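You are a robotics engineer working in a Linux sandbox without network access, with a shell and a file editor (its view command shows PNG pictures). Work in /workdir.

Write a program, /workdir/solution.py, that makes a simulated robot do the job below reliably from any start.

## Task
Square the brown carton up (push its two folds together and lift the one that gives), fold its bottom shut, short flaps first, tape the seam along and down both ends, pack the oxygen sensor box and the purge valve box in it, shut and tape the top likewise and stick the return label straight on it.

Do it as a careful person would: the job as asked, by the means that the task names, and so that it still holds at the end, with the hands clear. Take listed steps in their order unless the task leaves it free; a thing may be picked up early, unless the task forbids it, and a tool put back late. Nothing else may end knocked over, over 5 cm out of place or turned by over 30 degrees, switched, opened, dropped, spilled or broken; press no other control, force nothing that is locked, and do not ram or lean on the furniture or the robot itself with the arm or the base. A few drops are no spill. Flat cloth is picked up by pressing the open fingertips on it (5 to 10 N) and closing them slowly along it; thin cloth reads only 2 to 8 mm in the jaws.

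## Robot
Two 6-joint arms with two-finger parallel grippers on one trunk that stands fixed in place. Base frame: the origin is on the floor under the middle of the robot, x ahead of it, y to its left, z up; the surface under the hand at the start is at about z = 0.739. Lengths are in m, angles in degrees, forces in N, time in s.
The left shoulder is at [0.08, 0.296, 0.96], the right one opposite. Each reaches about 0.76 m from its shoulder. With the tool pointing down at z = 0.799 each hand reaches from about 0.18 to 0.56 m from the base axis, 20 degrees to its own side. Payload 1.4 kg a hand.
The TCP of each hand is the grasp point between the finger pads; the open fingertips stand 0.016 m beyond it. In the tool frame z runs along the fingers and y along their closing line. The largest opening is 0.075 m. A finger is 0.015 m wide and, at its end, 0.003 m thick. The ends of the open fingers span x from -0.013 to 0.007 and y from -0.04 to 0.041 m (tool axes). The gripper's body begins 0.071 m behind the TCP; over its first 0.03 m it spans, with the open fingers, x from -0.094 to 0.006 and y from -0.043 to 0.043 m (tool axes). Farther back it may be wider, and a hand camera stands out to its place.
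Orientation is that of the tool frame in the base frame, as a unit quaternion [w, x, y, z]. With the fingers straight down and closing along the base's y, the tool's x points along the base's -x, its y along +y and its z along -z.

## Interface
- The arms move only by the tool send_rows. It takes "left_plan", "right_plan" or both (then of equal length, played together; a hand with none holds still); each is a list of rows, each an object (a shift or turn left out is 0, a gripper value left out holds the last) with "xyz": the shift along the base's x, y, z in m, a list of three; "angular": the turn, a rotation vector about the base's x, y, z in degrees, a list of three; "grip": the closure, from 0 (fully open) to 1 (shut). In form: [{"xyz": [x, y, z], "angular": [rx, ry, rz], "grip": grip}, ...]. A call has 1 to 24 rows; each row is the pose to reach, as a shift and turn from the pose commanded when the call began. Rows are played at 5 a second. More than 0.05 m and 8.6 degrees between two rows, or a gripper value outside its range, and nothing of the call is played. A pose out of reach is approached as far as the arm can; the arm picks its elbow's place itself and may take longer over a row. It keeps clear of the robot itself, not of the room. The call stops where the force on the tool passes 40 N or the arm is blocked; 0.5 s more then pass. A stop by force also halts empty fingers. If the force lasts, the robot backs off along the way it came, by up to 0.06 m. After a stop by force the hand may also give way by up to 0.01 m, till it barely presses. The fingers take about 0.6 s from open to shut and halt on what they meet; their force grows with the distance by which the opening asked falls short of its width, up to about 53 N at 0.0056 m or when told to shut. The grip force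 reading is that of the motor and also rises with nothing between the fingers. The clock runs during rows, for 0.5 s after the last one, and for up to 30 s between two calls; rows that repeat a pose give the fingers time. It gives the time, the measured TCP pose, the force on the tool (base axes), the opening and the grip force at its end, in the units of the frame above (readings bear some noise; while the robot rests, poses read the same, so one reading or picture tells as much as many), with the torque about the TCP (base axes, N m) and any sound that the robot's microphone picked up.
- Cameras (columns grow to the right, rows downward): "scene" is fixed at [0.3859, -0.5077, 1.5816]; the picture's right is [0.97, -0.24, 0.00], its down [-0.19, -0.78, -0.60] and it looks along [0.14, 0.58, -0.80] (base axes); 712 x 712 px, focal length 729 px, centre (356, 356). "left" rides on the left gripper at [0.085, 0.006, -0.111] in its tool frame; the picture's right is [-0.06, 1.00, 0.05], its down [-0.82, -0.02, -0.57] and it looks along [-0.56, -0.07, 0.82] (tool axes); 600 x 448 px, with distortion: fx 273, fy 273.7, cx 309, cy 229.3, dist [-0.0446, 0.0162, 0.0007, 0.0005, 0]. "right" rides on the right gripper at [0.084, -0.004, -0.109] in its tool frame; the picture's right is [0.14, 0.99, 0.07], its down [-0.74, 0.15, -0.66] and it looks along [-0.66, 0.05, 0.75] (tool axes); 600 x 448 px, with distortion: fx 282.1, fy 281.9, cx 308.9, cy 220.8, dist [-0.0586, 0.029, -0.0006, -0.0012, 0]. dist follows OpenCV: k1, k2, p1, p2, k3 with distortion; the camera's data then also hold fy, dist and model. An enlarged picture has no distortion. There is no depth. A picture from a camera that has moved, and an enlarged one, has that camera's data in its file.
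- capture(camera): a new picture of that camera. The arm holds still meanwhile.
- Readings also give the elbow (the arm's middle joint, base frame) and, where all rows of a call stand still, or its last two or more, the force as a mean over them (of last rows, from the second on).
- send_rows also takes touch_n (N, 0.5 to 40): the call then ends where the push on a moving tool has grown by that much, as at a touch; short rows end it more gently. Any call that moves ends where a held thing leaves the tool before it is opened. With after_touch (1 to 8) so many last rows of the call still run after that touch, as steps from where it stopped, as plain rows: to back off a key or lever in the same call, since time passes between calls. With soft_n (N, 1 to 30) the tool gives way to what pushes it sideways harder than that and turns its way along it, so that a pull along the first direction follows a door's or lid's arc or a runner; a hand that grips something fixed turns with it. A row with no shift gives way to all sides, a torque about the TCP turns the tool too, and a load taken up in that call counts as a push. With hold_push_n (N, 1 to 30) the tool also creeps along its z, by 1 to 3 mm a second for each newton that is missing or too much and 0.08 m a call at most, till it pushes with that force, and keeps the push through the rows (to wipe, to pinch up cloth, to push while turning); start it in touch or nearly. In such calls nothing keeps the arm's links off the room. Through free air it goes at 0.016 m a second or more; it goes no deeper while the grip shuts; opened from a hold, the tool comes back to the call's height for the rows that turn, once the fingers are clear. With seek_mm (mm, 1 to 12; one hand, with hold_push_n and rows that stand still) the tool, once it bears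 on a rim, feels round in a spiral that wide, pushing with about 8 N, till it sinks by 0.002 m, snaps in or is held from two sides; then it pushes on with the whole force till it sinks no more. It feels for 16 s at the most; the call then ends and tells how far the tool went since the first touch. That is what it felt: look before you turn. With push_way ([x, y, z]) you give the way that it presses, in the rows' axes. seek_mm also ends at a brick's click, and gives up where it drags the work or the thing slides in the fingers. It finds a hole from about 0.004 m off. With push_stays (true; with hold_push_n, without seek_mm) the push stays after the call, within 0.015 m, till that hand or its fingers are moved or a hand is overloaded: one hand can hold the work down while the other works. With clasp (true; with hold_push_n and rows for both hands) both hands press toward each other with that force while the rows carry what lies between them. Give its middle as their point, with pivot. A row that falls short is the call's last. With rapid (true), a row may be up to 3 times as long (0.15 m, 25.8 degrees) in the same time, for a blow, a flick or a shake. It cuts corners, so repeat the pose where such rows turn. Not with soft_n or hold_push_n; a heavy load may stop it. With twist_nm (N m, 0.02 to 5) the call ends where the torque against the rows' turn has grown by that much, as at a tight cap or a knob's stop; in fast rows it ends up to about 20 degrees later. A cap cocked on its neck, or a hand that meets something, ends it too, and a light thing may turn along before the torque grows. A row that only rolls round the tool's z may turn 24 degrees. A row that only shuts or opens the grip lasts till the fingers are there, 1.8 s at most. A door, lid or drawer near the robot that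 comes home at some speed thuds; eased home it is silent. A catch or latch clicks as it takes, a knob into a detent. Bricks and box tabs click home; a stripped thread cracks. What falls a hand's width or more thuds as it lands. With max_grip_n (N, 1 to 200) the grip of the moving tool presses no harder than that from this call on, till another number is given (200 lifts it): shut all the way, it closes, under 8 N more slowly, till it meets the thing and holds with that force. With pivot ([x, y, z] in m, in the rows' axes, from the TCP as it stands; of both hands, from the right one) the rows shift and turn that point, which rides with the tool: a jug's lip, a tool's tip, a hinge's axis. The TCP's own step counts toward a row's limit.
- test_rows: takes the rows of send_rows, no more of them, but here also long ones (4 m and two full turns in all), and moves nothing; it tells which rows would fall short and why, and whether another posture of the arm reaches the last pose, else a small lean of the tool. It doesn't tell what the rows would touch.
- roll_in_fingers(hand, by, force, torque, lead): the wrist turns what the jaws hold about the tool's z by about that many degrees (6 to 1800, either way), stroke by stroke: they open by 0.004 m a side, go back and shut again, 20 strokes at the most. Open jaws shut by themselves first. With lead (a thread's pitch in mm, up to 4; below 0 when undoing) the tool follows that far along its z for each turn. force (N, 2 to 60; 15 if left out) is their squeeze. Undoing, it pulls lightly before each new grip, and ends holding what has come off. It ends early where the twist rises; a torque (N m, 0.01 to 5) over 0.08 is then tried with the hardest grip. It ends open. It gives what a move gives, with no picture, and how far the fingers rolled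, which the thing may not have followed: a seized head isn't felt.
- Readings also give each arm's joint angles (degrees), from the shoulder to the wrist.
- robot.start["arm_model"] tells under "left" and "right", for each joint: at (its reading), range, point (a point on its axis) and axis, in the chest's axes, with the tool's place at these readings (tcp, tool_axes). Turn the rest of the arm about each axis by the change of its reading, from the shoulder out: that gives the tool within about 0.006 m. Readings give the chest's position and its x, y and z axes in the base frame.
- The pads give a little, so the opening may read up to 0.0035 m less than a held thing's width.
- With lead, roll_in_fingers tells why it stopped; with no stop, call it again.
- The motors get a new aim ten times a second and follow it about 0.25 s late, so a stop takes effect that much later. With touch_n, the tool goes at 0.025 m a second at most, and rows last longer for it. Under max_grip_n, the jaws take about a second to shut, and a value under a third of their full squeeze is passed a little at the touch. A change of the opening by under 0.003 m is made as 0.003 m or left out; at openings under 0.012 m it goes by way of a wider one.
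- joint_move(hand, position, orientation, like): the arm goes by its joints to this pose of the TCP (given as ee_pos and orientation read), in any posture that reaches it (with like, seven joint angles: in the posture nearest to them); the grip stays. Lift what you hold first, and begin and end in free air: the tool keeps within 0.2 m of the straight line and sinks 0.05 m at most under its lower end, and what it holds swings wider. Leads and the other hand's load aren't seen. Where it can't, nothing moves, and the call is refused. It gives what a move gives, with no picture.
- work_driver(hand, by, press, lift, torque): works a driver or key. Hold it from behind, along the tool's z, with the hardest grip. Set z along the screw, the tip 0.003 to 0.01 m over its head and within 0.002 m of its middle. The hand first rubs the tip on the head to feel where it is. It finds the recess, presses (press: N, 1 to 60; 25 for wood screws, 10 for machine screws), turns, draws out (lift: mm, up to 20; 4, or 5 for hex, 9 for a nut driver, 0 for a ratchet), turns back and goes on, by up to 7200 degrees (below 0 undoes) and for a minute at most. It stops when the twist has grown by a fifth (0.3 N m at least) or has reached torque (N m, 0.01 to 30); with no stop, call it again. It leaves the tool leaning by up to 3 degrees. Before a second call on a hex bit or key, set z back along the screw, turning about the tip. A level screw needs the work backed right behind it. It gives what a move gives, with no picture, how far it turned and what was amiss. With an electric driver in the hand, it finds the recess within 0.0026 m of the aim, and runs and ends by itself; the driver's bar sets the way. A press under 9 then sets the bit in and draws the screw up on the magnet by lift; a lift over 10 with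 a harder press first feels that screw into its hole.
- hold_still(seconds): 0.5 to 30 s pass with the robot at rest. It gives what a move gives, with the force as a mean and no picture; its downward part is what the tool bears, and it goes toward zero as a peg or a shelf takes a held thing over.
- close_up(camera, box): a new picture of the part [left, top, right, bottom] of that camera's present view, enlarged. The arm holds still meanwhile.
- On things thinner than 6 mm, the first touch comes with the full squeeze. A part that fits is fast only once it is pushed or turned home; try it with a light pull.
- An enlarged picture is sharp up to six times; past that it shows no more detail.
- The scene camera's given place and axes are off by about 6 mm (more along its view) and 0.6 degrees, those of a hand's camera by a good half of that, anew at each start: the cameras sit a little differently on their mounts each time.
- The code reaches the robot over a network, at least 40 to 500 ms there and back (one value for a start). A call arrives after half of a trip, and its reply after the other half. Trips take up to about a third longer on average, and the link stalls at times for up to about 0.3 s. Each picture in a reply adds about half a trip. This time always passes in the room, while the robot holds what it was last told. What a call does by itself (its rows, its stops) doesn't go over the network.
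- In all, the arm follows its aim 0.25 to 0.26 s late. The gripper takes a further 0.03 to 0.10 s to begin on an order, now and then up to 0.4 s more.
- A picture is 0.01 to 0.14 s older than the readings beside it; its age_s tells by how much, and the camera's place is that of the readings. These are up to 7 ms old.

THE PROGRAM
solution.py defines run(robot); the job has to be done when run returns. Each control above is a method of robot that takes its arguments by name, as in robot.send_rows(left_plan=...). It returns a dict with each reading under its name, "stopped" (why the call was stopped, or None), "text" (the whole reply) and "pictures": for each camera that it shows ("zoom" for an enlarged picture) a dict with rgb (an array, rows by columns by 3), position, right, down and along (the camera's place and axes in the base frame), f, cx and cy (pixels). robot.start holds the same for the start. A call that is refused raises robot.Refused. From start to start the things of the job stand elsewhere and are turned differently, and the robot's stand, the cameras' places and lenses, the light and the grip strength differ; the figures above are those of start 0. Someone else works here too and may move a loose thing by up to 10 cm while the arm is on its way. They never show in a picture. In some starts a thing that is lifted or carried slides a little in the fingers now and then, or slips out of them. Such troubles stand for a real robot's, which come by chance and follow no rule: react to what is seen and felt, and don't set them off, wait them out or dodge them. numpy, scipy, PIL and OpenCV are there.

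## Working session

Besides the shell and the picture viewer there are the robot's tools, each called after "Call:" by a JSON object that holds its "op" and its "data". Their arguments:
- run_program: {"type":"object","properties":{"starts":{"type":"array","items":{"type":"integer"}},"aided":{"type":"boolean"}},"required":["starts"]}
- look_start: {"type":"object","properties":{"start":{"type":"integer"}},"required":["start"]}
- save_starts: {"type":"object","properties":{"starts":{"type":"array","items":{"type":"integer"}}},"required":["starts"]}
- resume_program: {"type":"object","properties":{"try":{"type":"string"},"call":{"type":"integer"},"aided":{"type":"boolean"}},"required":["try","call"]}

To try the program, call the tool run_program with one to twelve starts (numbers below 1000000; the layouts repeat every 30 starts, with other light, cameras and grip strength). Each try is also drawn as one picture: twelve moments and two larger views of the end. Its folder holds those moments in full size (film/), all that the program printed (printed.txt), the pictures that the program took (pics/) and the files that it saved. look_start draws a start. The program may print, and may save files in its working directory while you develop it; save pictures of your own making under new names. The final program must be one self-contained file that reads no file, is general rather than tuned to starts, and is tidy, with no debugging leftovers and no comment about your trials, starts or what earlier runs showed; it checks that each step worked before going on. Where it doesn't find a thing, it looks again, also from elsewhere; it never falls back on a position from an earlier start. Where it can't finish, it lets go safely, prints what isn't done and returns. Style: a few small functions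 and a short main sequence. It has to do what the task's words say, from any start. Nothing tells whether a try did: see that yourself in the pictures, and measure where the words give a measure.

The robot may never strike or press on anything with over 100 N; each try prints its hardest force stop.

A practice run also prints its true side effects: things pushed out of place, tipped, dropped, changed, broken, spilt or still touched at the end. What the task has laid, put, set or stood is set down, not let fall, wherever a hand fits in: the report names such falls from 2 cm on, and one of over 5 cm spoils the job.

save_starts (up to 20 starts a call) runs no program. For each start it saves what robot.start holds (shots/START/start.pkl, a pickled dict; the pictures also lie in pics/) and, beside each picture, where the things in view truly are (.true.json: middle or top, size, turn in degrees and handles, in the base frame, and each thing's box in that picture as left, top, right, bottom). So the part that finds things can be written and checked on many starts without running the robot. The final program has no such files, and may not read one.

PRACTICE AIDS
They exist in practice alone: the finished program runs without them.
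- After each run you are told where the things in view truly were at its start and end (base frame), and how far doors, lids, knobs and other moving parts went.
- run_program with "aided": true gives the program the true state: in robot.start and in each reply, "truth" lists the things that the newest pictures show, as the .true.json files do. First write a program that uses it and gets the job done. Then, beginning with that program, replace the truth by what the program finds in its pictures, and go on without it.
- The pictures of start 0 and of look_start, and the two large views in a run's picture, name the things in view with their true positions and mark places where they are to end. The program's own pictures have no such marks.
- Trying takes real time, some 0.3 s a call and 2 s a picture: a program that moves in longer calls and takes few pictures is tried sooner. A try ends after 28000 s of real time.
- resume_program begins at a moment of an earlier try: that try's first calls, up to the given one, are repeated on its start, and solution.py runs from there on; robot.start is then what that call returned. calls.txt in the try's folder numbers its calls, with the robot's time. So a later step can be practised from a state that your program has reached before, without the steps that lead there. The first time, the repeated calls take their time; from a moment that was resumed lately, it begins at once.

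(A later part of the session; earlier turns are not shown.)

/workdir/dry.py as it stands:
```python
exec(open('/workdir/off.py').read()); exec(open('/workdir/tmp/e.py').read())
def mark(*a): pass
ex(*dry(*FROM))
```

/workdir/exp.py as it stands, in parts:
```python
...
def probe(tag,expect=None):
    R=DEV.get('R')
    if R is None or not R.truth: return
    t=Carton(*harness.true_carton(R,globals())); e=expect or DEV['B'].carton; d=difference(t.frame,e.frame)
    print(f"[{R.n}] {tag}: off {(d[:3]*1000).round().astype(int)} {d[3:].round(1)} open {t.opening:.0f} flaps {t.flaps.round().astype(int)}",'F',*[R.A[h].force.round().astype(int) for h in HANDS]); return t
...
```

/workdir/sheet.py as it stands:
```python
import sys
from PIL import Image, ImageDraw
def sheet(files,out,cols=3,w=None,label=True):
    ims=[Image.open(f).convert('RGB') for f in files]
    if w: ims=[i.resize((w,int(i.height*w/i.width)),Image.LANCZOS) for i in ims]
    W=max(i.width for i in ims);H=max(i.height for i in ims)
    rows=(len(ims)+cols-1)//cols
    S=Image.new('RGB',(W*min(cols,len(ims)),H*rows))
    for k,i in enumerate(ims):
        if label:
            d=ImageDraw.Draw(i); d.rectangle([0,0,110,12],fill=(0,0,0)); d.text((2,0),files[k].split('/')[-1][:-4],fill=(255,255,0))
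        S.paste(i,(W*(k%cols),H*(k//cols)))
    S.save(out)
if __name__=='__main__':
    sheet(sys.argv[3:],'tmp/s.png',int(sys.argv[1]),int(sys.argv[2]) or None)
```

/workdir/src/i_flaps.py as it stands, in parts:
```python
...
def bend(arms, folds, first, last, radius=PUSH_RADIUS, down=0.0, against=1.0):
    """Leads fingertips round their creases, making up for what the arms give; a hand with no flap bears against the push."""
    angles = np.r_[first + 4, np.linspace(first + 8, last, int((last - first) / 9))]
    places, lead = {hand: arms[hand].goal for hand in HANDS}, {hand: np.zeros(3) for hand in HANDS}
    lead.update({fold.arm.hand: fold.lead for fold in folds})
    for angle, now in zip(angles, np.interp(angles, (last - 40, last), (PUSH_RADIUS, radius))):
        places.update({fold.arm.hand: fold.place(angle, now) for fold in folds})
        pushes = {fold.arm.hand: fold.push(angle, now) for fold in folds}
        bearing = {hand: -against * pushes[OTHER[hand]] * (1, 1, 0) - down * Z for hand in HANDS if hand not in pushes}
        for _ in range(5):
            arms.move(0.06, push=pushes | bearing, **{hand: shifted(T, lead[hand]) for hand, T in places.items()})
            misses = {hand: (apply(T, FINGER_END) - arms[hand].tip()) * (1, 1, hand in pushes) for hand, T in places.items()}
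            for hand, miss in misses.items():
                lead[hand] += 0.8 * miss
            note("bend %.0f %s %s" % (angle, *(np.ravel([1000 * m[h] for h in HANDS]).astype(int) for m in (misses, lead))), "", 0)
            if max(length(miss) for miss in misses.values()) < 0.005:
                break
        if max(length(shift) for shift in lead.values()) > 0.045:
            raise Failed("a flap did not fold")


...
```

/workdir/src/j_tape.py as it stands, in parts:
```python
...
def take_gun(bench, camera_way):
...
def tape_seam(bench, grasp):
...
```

Call:
{"op": "resume_program", "data": {"try": "058_start0", "call": 137, "aided": true}}

```text
start 0: the program ran to its end; ended at 293 s after 61 calls; force stops 0; side effects: ship carton back bottom is still touched; ship carton front bottom is still touched; picture: runs/059_start0/film.png
truly, at the start (base frame, m): brown carton middle [0.465, -0.003, 0.741], turned -92.0 degrees; oxygen sensor box middle [0.473, 0.309, 0.757], turned 55.0 degrees; brown carton inside top [0.42, -0.001, 0.827], turned -92.0 degrees; purge valve box middle [0.351, 0.18, 0.76], turned -25.0 degrees; return label middle [0.58, 0.249, 0.814], turned -88.0 degrees; brown carton front bottom flap middle [0.371, 0.001, 0.741], turned to 0.0 degrees (shut 90.0, open 0.0); brown carton left bottom flap middle [0.376, 0.036, 0.748], turned to 0.0 degrees (shut 90.0, open 0.0); brown carton back bottom flap middle [0.364, -0.168, 0.751], turned to 0.0 degrees (shut 90.0, open 0.0); brown carton right bottom flap middle [0.366, -0.204, 0.744], turned to -0.0 degrees (shut 90.0, open 0.0); brown carton left wall middle [0.466, 0.033, 0.748], turned to 2.0 degrees (shut 90.0, open 0.0); brown carton back wall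 middle [0.458, -0.172, 0.751], turned to 178.0 degrees (shut 90.0, open 0.0); brown carton right wall middle [0.456, -0.208, 0.744], turned to 2.0 degrees (shut 90.0, open 0.0); brown carton left top flap middle [0.556, 0.029, 0.748], turned to 0.0 degrees (shut 90.0, open 0.0); brown carton front top flap middle [0.558, -0.006, 0.741], turned to 0.0 degrees (shut 90.0, open 0.0); brown carton back top flap middle [0.551, -0.176, 0.751], turned to 0.0 degrees (shut 90.0, open 0.0); label feeder middle [0.606, 0.25, 0.776], turned -88.0 degrees
truly, at the end (base frame, m): brown carton middle [0.364, -0.166, 0.875], turned -55.0 degrees; oxygen sensor box middle [0.473, 0.309, 0.757], turned 55.0 degrees; brown carton inside top [0.434, -0.116, 0.92], turned -55.0 degrees; purge valve box middle [0.357, 0.227, 0.76], turned -2.0 degrees; return label middle [0.58, 0.249, 0.814], turned -88.0 degrees; brown carton back bottom flap middle [0.467, -0.087, 0.926], turned to 90.3 degrees (shut 90.0, open 0.0); brown carton front bottom flap middle [0.399, -0.141, 0.926], turned to 89.9 degrees (shut 90.0, open 0.0); brown carton left bottom flap middle [0.388, -0.049, 0.922], turned to 90.0 degrees (shut 90.0, open 0.0); brown carton right bottom flap middle [0.477, -0.179, 0.922], turned to 90.7 degrees (shut 90.0, open 0.0); brown carton back wall middle [0.502, -0.062, 0.875], turned to 88.3 degrees (shut 90.0, open 0.0); brown carton left wall middle [0.362, -0.015, 0.875], turned to 91.7 degrees (shut 90.0, open 0.0); brown carton right wall middle [0.504, -0.213, 0.875], turned to 91.7 degrees (shut 90.0, open 0.0); brown carton front top flap middle [0.364, -0.166, 0.782], turned to 1.0 degrees (shut 90.0, open 0.0); brown carton right top flap middle [0.503, -0.213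, 0.786], turned to 0.0 degrees (shut 90.0, open 0.0); red tape gun middle [0.445, -0.489, 0.768], turned 64.0 degrees; leaflet middle [0.837, -0.071, 0.872], turned -88.0 degrees
truly, parts that move: brown carton front bottom flap turns from 90 (shut) to 0 (open) degrees: 0 at the start, 0 to 90.3 on the way, 89.9 at the end; brown carton left bottom flap turns from 90 (shut) to 0 (open) degrees: 0 at the start, 0 to 159.7 on the way, 90 at the end; brown carton back bottom flap turns from 90 (shut) to 0 (open) degrees: 0 at the start, -0.6 to 90.3 on the way, 90.3 at the end; brown carton right bottom flap turns from 90 (shut) to 0 (open) degrees: -0 at the start, -1.3 to 169.4 on the way, 90.7 at the end; brown carton left wall turns from 90 (shut) to 0 (open) degrees: 2 at the start, 2 to 93.6 on the way, 91.7 at the end; brown carton back wall turns from 90 (shut) to 0 (open) degrees: 178 at the start, 86.4 to 178 on the way, 88.3 at the end; brown carton right wall turns from 90 (shut) to 0 (open) degrees: 2 at the start, 2 to 93.6 on the way, 91.7 at the end; brown carton left top flap turns from 90 (shut) to 0 (open) degrees: 0 at the start, 0 to 2.9 on the way, 2.8 at the end
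0.2 -0. ] open 91 flaps [ 1 91 -1 86  0  0  1  3] F [-4  3  1] [ 2 -1  2]
  bend 4 [ 2  0  0 -2 -1 -4] [ 1  0  0 -1 -1 -3]  0.00
  bend 8 [ 2  0  0 -1 -1 -3] [ 3  0  0 -2 -2 -5]  0.00
  bend 17 [3 2 0 0 0 0] [ 6  2  0 -2 -2 -5]  0.00
  bend 26 [-3  0  0  6  2 11] [4 1 0 2 0 3]  0.00
  bend 26 [-5 -2  0  5  1 12] [ 0  0  0  7  0 14]  0.00
  bend 26 [-5 -2  0  0  0 -2] [-4 -2  0  6  0 12]  0.00
  bend 26 [ 0  1  0 -2 -1 -4] [-4 -1  0  4  0  8]  0.00
  bend 26 [ 0  1  0 -4 -1 -7] [-3  0  0  1 -1  2]  0.00
  bend 35 [ 1  2  0  0  0 -2] [-2  2  0  0 -1  0]  0.00
  bend 44 [ 1  1  0 -1  0 -1] [-1  3  0  0 -1 -1]  0.00
  bend 54 [ 1  1  0 -1  0 -2] [ 0  4  0 -1 -1 -3]  0.00
  bend 63 [ 1  0  0 -1  0 -2] [ 1  3  0 -2 -1 -5]  0.00
  bend 72 [ 2  0  0 -1  0  0] [ 3  3  0 -3 -1 -6]  0.00
  bend 81 [1 0 0 1 2 5] [ 4  4  0 -2  0 -1]  0.00
  bend 81 [0 0 0 1 2 5] [4 4 0 0 2 2]  0.00
  bend 81 [0 0 0 1 2 5] [4 4 0 0 4 7]  0.00
  bend 81 [0 0 0 1 2 5] [ 4  4  0  1  6 11]  0.00
  bend 81 [0 0 0 1 2 4] [ 4  4  0  3  7 15]  0.00
  bend 90 [-2 -1  0  2  0  2] [ 2  2  0  5  8 17]  0.00
[165] first: off [3 1 0] [-0.  -0.  -0.8] open 91 flaps [90 91  0 90  1  0  0  3] F [ 0 -1  1] [-1  1  4]
  bend 4 [ 0 -1  2  6  7  0] [ 0 -1  2  4  6  0]  0.00
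  bend 4 [-2  0 -4  1  6  0] [-2 -1 -1  6 11  0]  0.00
  bend 4 [-1  0 -3  0  2  0] [-3 -1 -4  5 13  0]  0.00
  bend 8 [ 0  0  1 -2  0  0] [-3 -2 -3  3 13  0]  0.00
  bend 17 [ 3  2 -2 -1  0  0] [-1  0 -4  2 13  0]  0.00
  bend 26 [0 1 4 0 0 0] [ 0  0 -1  2 13  0]  0.00
  bend 35 [-2 -1  2  0  0  0] [-1  0  0  2 13  0]  0.00
  bend 44 [0 0 5 0 0 0] [-1  0  4  2 14  0]  0.00
  bend 44 [0 0 4 0 0 0] [-1  0  8  2 14  0]  0.00
  bend 54 [-2 -2  2  0  0  0] [-3 -1  9  2 14  0]  0.00
  bend 63 [-3 -2  0  0  0  0] [-5 -3 10  2 15  0]  0.00
  bend 72 [13  4  2  0  0  0] [ 4  0 12  1 14  0]  0.00
  bend 72 [ 9  1  4  0 -1  0] [12  1 15  1 13  0]  0.00
  bend 72 [ 0  0  2  0 -1  0] [12  0 17  1 12  0]  0.00
  bend 81 [-7 -5  0  1  0  0] [ 6 -3 17  2 11  0]  0.00
  bend 81 [-6 -5  0  0 -1  0] [ 1 -7 16  3 10  0]  0.00
  bend 81 [6 4 1 0 0 0] [ 6 -3 17  3 10  0]  0.00
  bend 81 [3 1 2 0 0 0] [ 9 -2 19  4  9  0]  0.00
  bend 90 [-4 -3  0  0  0  0] [ 6 -5 20  4  9  0]  0.00
  bend 90 [1 0 1 0 0 0] [ 7 -5 21  4  9  0]  0.00
[191] second: off [ 1 -1  0] [-0.1 -0.1 -0.7] open 91 flaps [90 91 90 90  2  0 -1  3] F [ 4 -2  5] [ 0  0 10]
[196] held: off [-3 -5  0] [-0.1  0.  -1. ] open 92 flaps [90 91 90 90  1  0 -1  3] F [ 0  0 10] [ 2  1 -1]
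MARK long 198
```

```bash
cd /workdir && sed -i 's/lead\[hand\] += 0.8 \* miss/lead[hand] += 0.6 * miss/; s/for miss in misses.values()) < 0.005/for miss in misses.values()) < 0.008/' src/i_flaps.py && cat > tmp/e.py <<'E'
def ex(R,A,B):
    real='R' in DEV; B.gun=R.mem['gun']; B.things['gun']=(B.gun,vec(0.154, 0.063, 0.029))
    roll,gun=tape_seam(B,take_gun(B,1))
    if real: probe('taped'); mark(R,'taped')
    for a in (45,52,60,70): roll(3,0,(-.1355,-.06,a))
    if real: R.capture(camera='scene'); R.capture(camera='left')
    roll(0,0,(-.16,-.06,70)); roll(0,0,(-.18,-.03,70)); roll(0,0,(-.18,.04,70))
    if real: R.capture(camera='scene'); R.capture(camera='left')
FROM=('059_start0',198)
E
python3 dry.py
```

```text
  way right 0.00
gun width 0.0
  way right 0.00
  beside [ -0.084   0.065   4.628 -37.935 -36.706] left 0.06
  way left 0.00
```

Call:
{"op": "resume_program", "data": {"try": "059_start0", "call": 198, "aided": true}}

```text
start 0: the program ran to its end; ended at 353 s after 37 calls; force stops 0; side effects: ship carton back bottom is still touched; ship gun is still touched; picture: runs/060_start0/film.png
truly, at the start (base frame, m): brown carton middle [0.465, -0.003, 0.741], turned -92.0 degrees; oxygen sensor box middle [0.473, 0.309, 0.757], turned 55.0 degrees; brown carton inside top [0.42, -0.001, 0.827], turned -92.0 degrees; purge valve box middle [0.351, 0.18, 0.76], turned -25.0 degrees; return label middle [0.58, 0.249, 0.814], turned -88.0 degrees; brown carton front bottom flap middle [0.371, 0.001, 0.741], turned to 0.0 degrees (shut 90.0, open 0.0); brown carton left bottom flap middle [0.376, 0.036, 0.748], turned to 0.0 degrees (shut 90.0, open 0.0); brown carton back bottom flap middle [0.364, -0.168, 0.751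], turned to 0.0 degrees (shut 90.0, open 0.0); brown carton right bottom flap middle [0.366, -0.204, 0.744], turned to -0.0 degrees (shut 90.0, open 0.0); brown carton left wall middle [0.466, 0.033, 0.748], turned to 2.0 degrees (shut 90.0, open 0.0); brown carton back wall middle [0.458, -0.172, 0.751], turned to 178.0 degrees (shut 90.0, open 0.0); brown carton right wall middle [0.456, -0.208, 0.744], turned to 2.0 degrees (shut 90.0, open 0.0); brown carton left top flap middle [0.556, 0.029, 0.748], turned to 0.0 degrees (shut 90.0, open 0.0); brown carton front top flap middle [0.558, -0.006, 0.741], turned to 0.0 degrees (shut 90.0, open 0.0); brown carton back top flap middle [0.551, -0.176, 0.751], turned to 0.0 degrees (shut 90.0, open 0.0); label feeder middle [0.606, 0.25, 0.776], turned -88.0 degrees
truly, at the end (base frame, m): brown carton middle [0.368, -0.172, 0.875], turned -53.0 degrees; oxygen sensor box middle [0.473, 0.309, 0.757], turned 55.0 degrees; brown carton inside top [0.437, -0.119, 0.92], turned -53.0 degrees; purge valve box middle [0.357, 0.227, 0.76], turned -2.0 degrees; return label middle [0.58, 0.249, 0.814], turned -88.0 degrees; red tape gun middle [0.335, 0.037, 1.121], turned -57.0 degrees; brown carton left bottom flap middle [0.389, -0.053, 0.922], turned to 90.0 degrees (shut 90.0, open 0.0); brown carton back bottom flap middle [0.468, -0.088, 0.926], turned to 90.3 degrees (shut 90.0, open 0.0); brown carton left wall middle [0.362, -0.02, 0.875], turned to 92.1 degrees (shut 90.0, open 0.0); brown carton back wall middle [0.502, -0.062, 0.875], turned to 87.9 degrees (shut 90.0, open 0.0); brown carton front bottom flap middle [0.402, -0.146, 0.926], turned to 90.0 degrees (shut 90.0, open 0.0); brown carton left top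 flap middle [0.363, -0.021, 0.786], turned to 2.8 degrees (shut 90.0, open 0.0); brown carton back top flap middle [0.502, -0.062, 0.782], turned to 0.8 degrees (shut 90.0, open 0.0); brown carton right bottom flap middle [0.481, -0.18, 0.922], turned to 90.7 degrees (shut 90.0, open 0.0); brown carton right wall middle [0.509, -0.214, 0.875], turned to 92.1 degrees (shut 90.0, open 0.0); brown carton front top flap middle [0.368, -0.172, 0.782], turned to 0.3 degrees (shut 90.0, open 0.0)
truly, parts that move: brown carton front bottom flap turns from 90 (shut) to 0 (open) degrees: 0 at the start, 0 to 90.3 on the way, 90 at the end; brown carton left bottom flap turns from 90 (shut) to 0 (open) degrees: 0 at the start, 0 to 90.3 on the way, 90 at the end; brown carton back bottom flap turns from 90 (shut) to 0 (open) degrees: 0 at the start, -0.6 to 90.3 on the way, 90.3 at the end; brown carton right bottom flap turns from 90 (shut) to 0 (open) degrees: -0 at the start, -0 to 90.8 on the way, 90.7 at the end; brown carton left wall turns from 90 (shut) to 0 (open) degrees: 2 at the start, 2 to 92.1 on the way, 92.1 at the end; brown carton back wall turns from 90 (shut) to 0 (open) degrees: 178 at the start, 87.9 to 178 on the way, 87.9 at the end; brown carton right wall turns from 90 (shut) to 0 (open) degrees: 2 at the start, 2 to 92.1 on the way, 92.1 at the end; brown carton left top flap turns from 90 (shut) to 0 (open) degrees: 0 at the start, 0 to 2.8 on the way, 2.8 at the end
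gun width 0.0219
206 [141   3 -55] [ 4  3 -4] 
207 [140   3 -55] [ 6  1 -4] 
208 [138   4  -1] [ 6  2 -3] riprip
209 [135   4   2] [-1 -2 -4] 
210 [109   1  19] [ 3  1 -4] 
211 [106  -4  11] [1 1 0] rip
212 [61  0 11] [1 2 2] riprip
  beside [ -0.085   0.065   4.895 -37.684 -35.391] left 0.06
218 [-109   -1   11] [ 1 -2  0] ripriprip
219 [-110   -1   11] [ 1 -1 -5] 
220 [-137    0  -10] [ 0  1 -2] 
221 [-134   -1  -11] [-4  1 -3] rip
222 [-134   -1  -58] [-4  0 -2] rip
[223] taped: off [ 2 -3  0] [-0.  -0.   1.8] open 92 flaps [90 91 90 90  0  0  0  3] F [ 0  1 12] [-2  3 -2]
MARK taped 224
225 [-136    0  -59] [-5  2 -6] 
226 [-138    1  -58] [-4  2 -4] snap
227 [-141    2  -56] [-5  2 -4] 
228 [-146    8  -49] [-5  2 -1] 
231 [-162    0  -60] [ 2 -2 -5] 
232 [-180   -1  -30] [ 2  0 -7] 
233 [-180    0   41] [ 0 -1 -6]
```

```bash
cd /workdir && python3 sheet.py 3 560 $(ls runs/060_start0/pics/*.png | tail -5)
```

```text
(no output)
```

View /workdir/tmp/s.png

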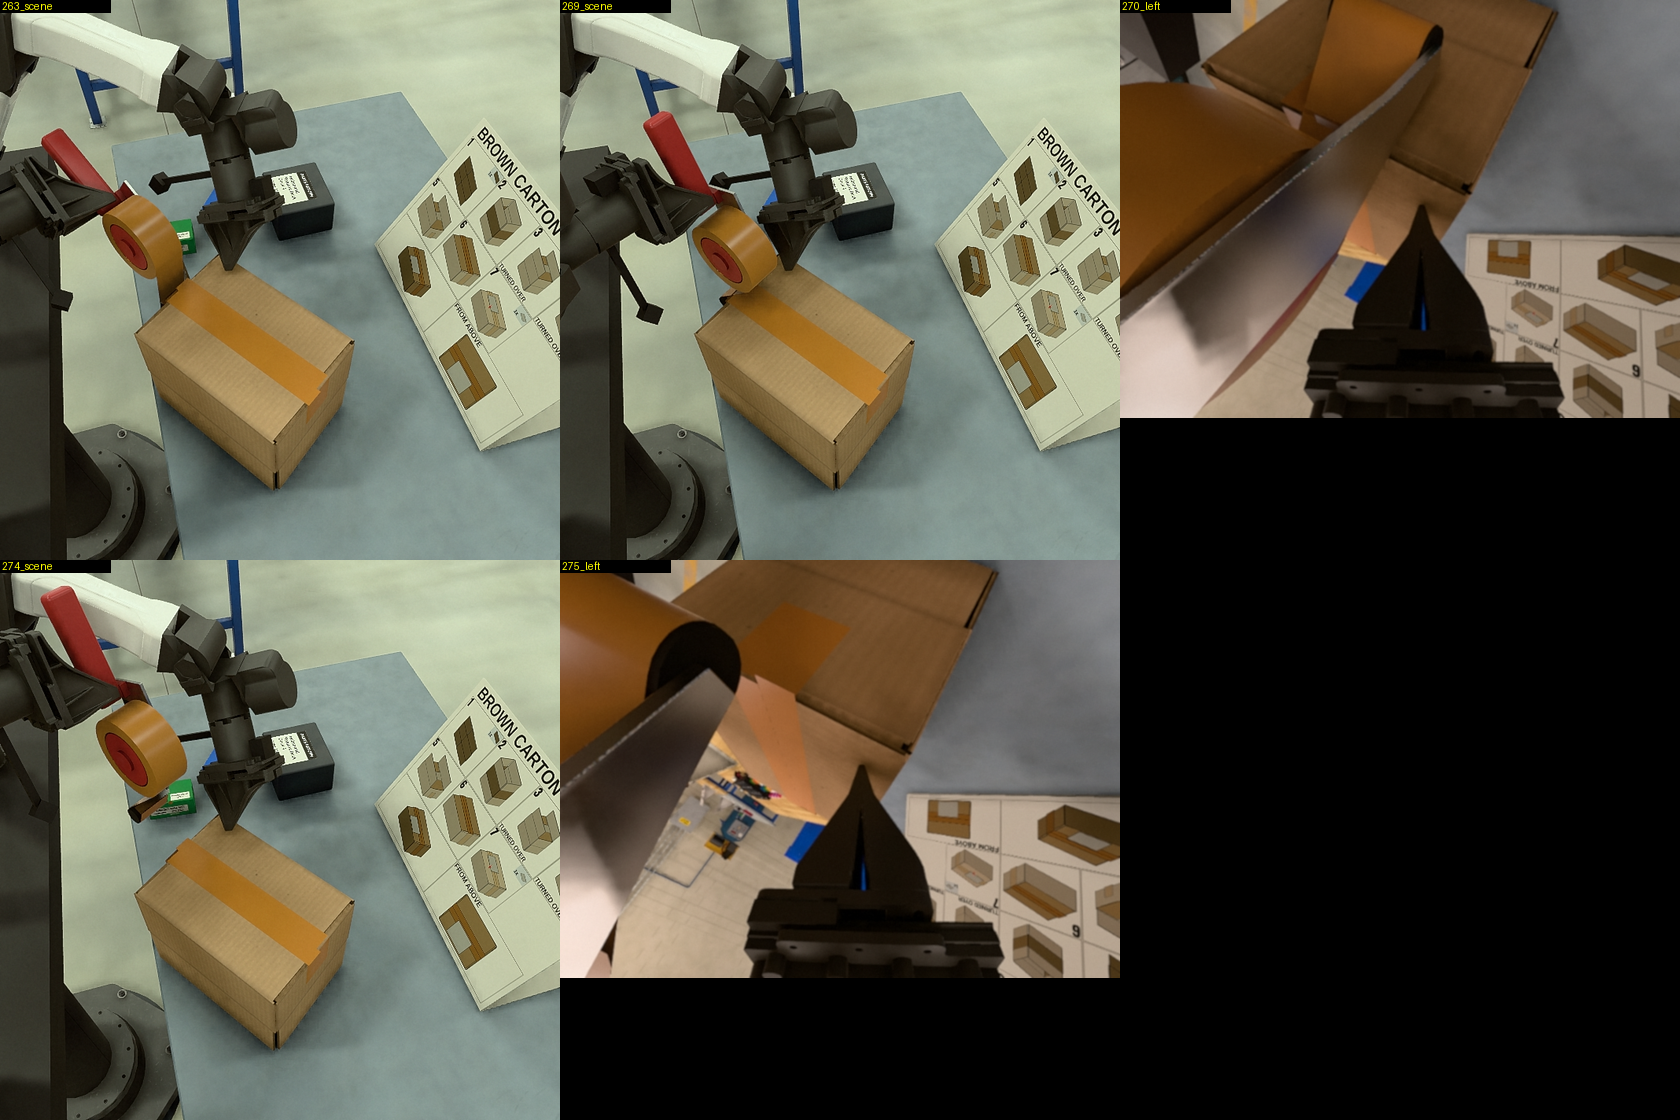

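```bash
cd /workdir && ls && wc -l src/*.py && cat src/a_geom.py src/b_arm.py
```

```text
__pycache__
dev.py
dry.py
exp.py
harness.py
lg.py
off.py
pics
runs
sheet.py
shots
solution.py
src
start0
tmp
v.sh
  121 src/a_geom.py
  217 src/b_arm.py
   56 src/c2_shapes.py
  127 src/c_camera.py
   18 src/d_survey.py
  108 src/e_fit.py
   95 src/f_plan.py
   90 src/g_bench.py
   93 src/h_turn.py
  133 src/i_flaps.py
   87 src/j_tape.py
 1145 total
import numpy as np
import cv2
from scipy.optimize import least_squares
from scipy.spatial.transform import Rotation

HANDS = ("left", "right")
X, Y, Z = np.eye(3)


class Failed(Exception):
    """A step of the job could not be done."""


# ------------------------------------- geometry (for single items and for stacks)

def vec(*values):
    return np.stack(np.broadcast_arrays(*values), axis=-1).astype(float)


def length(v):
    return np.linalg.norm(v, axis=-1)


def unit(v):
    return np.asarray(v, float) / length(v)[..., None]


def sind(degrees):
    return np.sin(np.radians(degrees))


def cosd(degrees):
    return np.cos(np.radians(degrees))


def angle_of(y, x):
    return np.degrees(np.arctan2(y, x))


def heading(v):
    return angle_of(v[..., 1], v[..., 0])


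def wrap(degrees, period=360.0):
    return (degrees + period / 2) % period - period / 2


def from_turn(turn):
    turn = np.radians(np.asarray(turn, float))
    return Rotation.from_rotvec(turn.reshape(-1, 3)).as_matrix().reshape(turn.shape + (3,))


def turn_of(R):
    return np.degrees(Rotation.from_matrix(R.reshape(-1, 3, 3)).as_rotvec()).reshape(R.shape[:-1])


def rot(axis, degrees):
    return from_turn(unit(axis) * np.asarray(degrees, float)[..., None])


def pose(p=(0, 0, 0), R=np.eye(3)):
    T = np.zeros(np.broadcast_shapes(np.shape(p)[:-1], R.shape[:-2]) + (4, 4))
    T[..., :3, :3], T[..., :3, 3], T[..., 3, 3] = R, p, 1
    return T


def turned(axis, degrees):
    return pose(R=rot(axis, degrees))


def inv(T):
    return np.linalg.inv(T)


def apply(T, points):
    """One pose on any points, or a stack of poses on one point."""
    return np.asarray(points, float) @ np.swapaxes(T[..., :3, :3], -1, -2) + T[..., :3, 3]


def shifted(T, shift):
    return pose(shift) @ T


def difference(T, origin):
    return np.r_[T[:3, 3] - origin[:3, 3], turn_of(T[:3, :3] @ origin[:3, :3].T)]


def blend(A, B, share):
    step = share * difference(B, A)
    return pose(A[:3, 3] + step[:3], from_turn(step[3:]) @ A[:3, :3])


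def aim(fingers, camera_side):
    """Tool axes with z along `fingers` and x as near to `camera_side` as that allows."""
    y = unit(np.cross(fingers, camera_side))
    z = np.broadcast_to(unit(fingers), y.shape)
    return np.stack([np.cross(y, z), y, z], axis=-1)


def fit(misses, start, spread, scales, guess=None):
    """Least squares that shrug off outliers, coarse to fine; `spread` tells how far `start` may be off."""
    x, spread = np.array(start if guess is None else guess, float), np.asarray(spread, float)
    for scale in scales:
        miss = misses(x)
        slope = np.column_stack([(misses(x + step) - miss) * 1e3 for step in np.diag(spread * 1e-3)])
        weight = 1 / (scale ** 2 + miss ** 2)
        normal = slope.T @ (slope * weight[:, None]) + np.eye(len(x))
        x -= spread * np.linalg.solve(normal, slope.T @ (miss * weight) + (x - start) / spread)
    return x


def search(cost, low, high, count=300, rounds=7):
    """The values between two bounds that cost least: tried at random, then ever closer around the best."""
    dice, low, high = np.random.default_rng(0), np.array(low, float), np.array(high, float)
    tried = dice.uniform(low, high, (2 * count, len(low)))
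    for k in range(rounds):
        costs = cost(tried)
        best = tried[np.argsort(costs)[:12]]
        scatter = dice.normal(size=(count, len(low))) * (high - low) * 0.14 * 0.65 ** k * dice.uniform(0.3, 1, (count, 1))
        tried = np.r_[best, np.clip(best[dice.integers(12, size=count)] + scatter, low, high)]
    return best[0], costs.min()


# ---------------------------------------------------------------- kinematics

SIDE = {"left": 1.0, "right": -1.0}
OTHER = {"left": "right", "right": "left"}
SHOULDER_AHEAD, UPPER_ARM, FOREARM, WRIST_LINK = 0.02, 0.264, vec(0.245, 0, 0.06), 0.074
WRIST_TO_TCP = vec(0.044, 0, 0.1663)
FINGER_END = vec(0, 0, 0.016)
TOOL_AT_ZERO = np.column_stack([-Z, Y, X])
JOINT_AXES = (Z, Y, Y, Y, -Z, X)
JOINT_LOW, JOINT_HIGH = vec(-148, -88, 2, -88, -88, -118), vec(173, 118, 175, 88, 88, 118)
LINK_MASSES = ((1, 1.4, (0, 0, 0.13)), (2, 1.0, (0.12, 0, 0.05)), (3, 0.45, (0.06, 0, 0.03)),
               (4, 0.4, (0.03, 0, 0)), (6, 0.65, (-0.03, 0, -0.09)))
JOINT_STIFFNESS = np.radians(vec(78, 78, 78, 10.5, 10.5, 10.5))


def arm_foot(hand):
    return vec(0.06, 0.3 * SIDE[hand], 0.96)


def link_frames(hand, q):
    """Frames at the six joints and at the TCP; q is counted alike on both arms."""
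    frames = [pose(arm_foot(hand))]
    shifts = (0 * X, SHOULDER_AHEAD * X, UPPER_ARM * Z, FOREARM, WRIST_LINK * X, 0 * X)
    for shift, axis, angle in zip(shifts, JOINT_AXES, np.moveaxis(q - vec(0, 0, 90, 0, 0, 0), -1, 0)):
        frames.append(frames[-1] @ pose(shift, rot(axis, angle)))
    return frames[1:] + [frames[-1] @ pose(TOOL_AT_ZERO @ WRIST_TO_TCP, TOOL_AT_ZERO)]


def tool_pose(hand, q):
    return link_frames(hand, q)[-1]


def solve_joints(hand, T):
    """Joint angles for a tool pose, and the degrees left to the nearest limit (below 0: out of reach)."""
    wrist = apply(T, -WRIST_TO_TCP) - arm_foot(hand)
    yaw = heading(wrist)
    R = rot(Z, -yaw) @ T[..., :3, :3] @ TOOL_AT_ZERO.T
    pitch = wrap(angle_of(-R[..., 2, 0], R[..., 0, 0]) - 60) + 60
    swing = -np.degrees(np.arcsin(np.clip(R[..., 1, 0], -1, 1)))
    roll = angle_of(-R[..., 1, 2], R[..., 1, 1])
    out = length(wrist[..., :2]) - SHOULDER_AHEAD - WRIST_LINK * cosd(pitch)
    up = wrist[..., 2] + WRIST_LINK * sind(pitch)
    span, fore = np.hypot(out, up), length(FOREARM)
    bend = np.degrees(np.arccos(np.clip((span ** 2 - UPPER_ARM ** 2 - fore ** 2) / (2 * UPPER_ARM * fore), -1, 1)))
    lean = angle_of(out, up) - angle_of(fore * sind(bend), UPPER_ARM + fore * cosd(bend))
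    elbow = bend + angle_of(FOREARM[2], FOREARM[0])
    q = vec(yaw, lean, elbow, pitch + 90 - lean - elbow, swing, roll)
    return q, np.minimum(np.minimum(q - JOINT_LOW, JOINT_HIGH - q).min(-1), (UPPER_ARM + fore - 0.002 - span) * 500)


def within_reach(hand, T):
    """The pose itself, or the nearest one that keeps the joints off their limits."""
    q, spare = solve_joints(hand, T)
    if spare >= 1:
        return T
    low, high = np.maximum(JOINT_LOW + 1.5, vec(-180, -180, 29, -180, -180, -180)), JOINT_HIGH - 1.5

    def miss(joints):
        return difference(tool_pose(hand, joints), T) * vec(1000, 1000, 1000, 0.5, 0.5, 0.5)

    return tool_pose(hand, least_squares(miss, np.clip(q, low + 1, high - 1), bounds=(low, high), xtol=1e-4).x)


def joint_torques(frames, point, force, link=5):
    """What a force at a point of a link does to the joints before it."""
    axes = np.array([F[:3, :3] @ axis for F, axis in zip(frames, JOINT_AXES)])
    levers = point - np.array([F[:3, 3] for F in frames[:6]])
    return np.sum(np.cross(levers, force) * axes, axis=1) * (np.arange(6) <= link)


def weight_torques(frames):
    return sum(joint_torques(frames, apply(frames[link], at), -9.81 * mass * Z, link) for link, mass, at in LINK_MASSES)


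def joint_give(load, way):
    """Degrees by which the links lie off their motors: they sag under load and have some play."""
    return (vec(0.04, 0.045, 0.01, 0.2, 0.25, 0.6) * load + vec(0, 0, 0, 0.08, 0.15, 0.03) * np.tanh(load / 0.05)
            - vec(0.18, 0.04, 0, 0, 0.04, 0.03) * way)


def joint_lag(load, way):
    """Degrees by which friction keeps the motors behind their aim."""
    return way * (vec(0.25, 0.23, 0.48, 0.18, 0.44, 0.4) + vec(0, 0.055, 0, 0.22, 0, 0) * abs(load)) \
        - vec(0, 0.018, 0.008, 0, 0, 0) * load


def read_joints(reply, hand):
    a, s = reply[hand + "_joint angles"], -SIDE[hand]
    return vec(s * a[0], a[1], a[3], a[4], s * (a[5] - 90), s * a[6])


def read_pose(reply, hand):
    w, x, y, z = reply[hand + "_orientation"]
    return pose(reply[hand + "_ee_pos"], Rotation.from_quat([x, y, z, w]).as_matrix())


def camera_pose(picture):
    axes = np.column_stack([picture[axis] for axis in ("right", "down", "along")])
    return pose(picture["position"], Rotation.from_matrix(axes).as_matrix())


# -------------------------------------------------------------------- motion

def too_long(step):
    return length(step[:3]) > 0.0495 or length(step[3:]) > 8.55


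class Arm:
    """What is known of one arm: its errors, where it is meant to be and what it was told."""

    def __init__(self, hand, reply):
        self.hand, self.zero, self.eye, self.stand = hand, np.zeros(6), np.eye(4), np.eye(4)
        self.way, self.trim, self.push = np.zeros(6), np.zeros(6), np.zeros(3)
        self.told = self.goal = read_pose(reply, hand)
        self.mount = np.eye(4)
        self.carry()
        self.note(reply)

    def carry(self, weight=0.0, middle=FINGER_END, end=FINGER_END, balls=()):
        """Tells what the hand holds, in the tool's frame: its weight, its working end and its shape."""
        self.weight, self.middle, self.end, self.held = weight, middle, end, balls

    def burden(self, frames):
        return joint_torques(frames, apply(frames[6], self.middle), -self.weight * Z) \
            + joint_torques(frames, apply(frames[6], self.end), -self.push)

    def note(self, reply):
        self.read = read_pose(reply, self.hand)
        self.force, self.width = np.array(reply[self.hand + "_wrist_force"]), reply[self.hand + "_grip_width"]

    def joints(self):
        """The links' true angles, but for the errors of their zeros."""
        q = solve_joints(self.hand, self.read)[0]
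        frames = link_frames(self.hand, q)
        return q + joint_give(weight_torques(frames) + self.burden(frames), self.way)

    def at(self):
        return self.stand @ tool_pose(self.hand, self.joints() + self.zero)

    def tip(self):
        return apply(self.at(), self.end)

    def order_for(self, T, push):
        """The pose to ask for, so that the hand truly gets to T and pushes with that force there."""
        q, before = (solve_joints(self.hand, inv(self.stand) @ place)[0] for place in (T, self.goal))
        frames = link_frames(self.hand, q)
        self.way = np.clip(self.way + (q - before) / 0.12, -1, 1)
        self.goal, self.push = T, push
        burden = self.burden(frames)
        load = weight_torques(frames) + burden
        motors = q - self.zero - joint_give(load, self.way) + joint_lag(load, self.way) - burden / JOINT_STIFFNESS + self.trim
        return within_reach(self.hand, tool_pose(self.hand, motors))


class Arms(dict):
    """Moves the hands through true poses in the base frame."""

    def __init__(self, robot):
        super().__init__({hand: Arm(hand, robot.start) for hand in HANDS})
        self.robot = robot

    def play(self, waiting, grips, options):
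        """Sends rows of ordered poses; gives the reason if that was stopped."""
        hands = list(waiting[0])
        while waiting:
            origin = {hand: self[hand].told for hand in hands}
            plans, last = {hand: [] for hand in hands}, {hand: np.zeros(6) for hand in hands}
            while waiting and all(len(plans[hand]) < 24 and length(last[hand][3:]) < 160 for hand in hands):
                row = {hand: difference(T, origin[hand]) for hand, T in waiting[0].items()}
                if any(too_long(row[hand] - last[hand]) for hand in hands):
                    waiting.insert(0, {hand: blend(self[hand].told, T, 0.5) for hand, T in waiting[0].items()})
                    continue
                for hand, T in waiting.pop(0).items():
                    self[hand].told, last[hand] = T, row[hand]
                    closure = {"grip": float(grips[hand])} if grips and hand in grips else {}
                    plans[hand].append({"xyz": row[hand][:3].tolist(), "angular": row[hand][3:].tolist(), **closure})
            self.reply = self.robot.send_rows(**{hand + "_plan": rows for hand, rows in plans.items()}, **options)
            for arm in self.values():
                arm.note(self.reply)
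            stopped = self.reply["stopped"] or ("out of reach" if "out of reach" in self.reply["text"] else None)
            if stopped:
                for hand in hands:
                    self[hand].told, self[hand].goal, self[hand].push = self[hand].read, self[hand].at(), np.zeros(3)
                return stopped
        return None

    def move(self, speed=0.15, spin=38.0, grips=None, push=None, left=None, right=None, **options):
        """Moves one hand or both through poses, in straight lines and in step with each other."""
        goals = {hand: [goal] if isinstance(goal, np.ndarray) else list(goal)
                 for hand, goal in zip(HANDS, (left, right)) if goal is not None}
        paths = {hand: [self[hand].goal] for hand in goals}
        for k in range(max(len(goal) for goal in goals.values())):
            legs = {hand: (paths[hand][-1], goal[min(k, len(goal) - 1)]) for hand, goal in goals.items()}
            gaps = [difference(B, A) for A, B in legs.values()]
            seconds = max(max(length(gap[:3]) / speed, length(gap[3:]) / spin) for gap in gaps)
            steps = max(1, int(np.ceil(5 * seconds - 1e-6)))
            for hand, (A, B) in legs.items():
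                paths[hand] += [blend(A, B, (i + 1) / steps) for i in range(steps)]
        orders = {}
        for hand, path in paths.items():
            forces = np.linspace(self[hand].push, (push or {}).get(hand, np.zeros(3)), len(path))
            orders[hand] = [self[hand].order_for(T, force) for T, force in zip(path[1:], forces[1:])]
        return self.play([dict(zip(orders, row)) for row in zip(*orders.values())], grips, options)

    def swing(self, grips=None, **goals):
        """Goes to poses through free air, turning all joints evenly."""
        ends = {hand: [solve_joints(hand, T)[0] for T in (self[hand].goal, goal)] for hand, goal in goals.items()}
        steps = max(2, int(max(np.abs(b - a).max() for a, b in ends.values()) / 20) + 1)
        return self.move(0.22, 40, grips, **{
            hand: [tool_pose(hand, a + (b - a) * i / steps) for i in range(1, steps)] + [goals[hand]]
            for hand, (a, b) in ends.items()})

    def grip(self, hand, closure, **options):
        self.play([{hand: self[hand].told}], {hand: closure}, options)
        return self[hand].width
```

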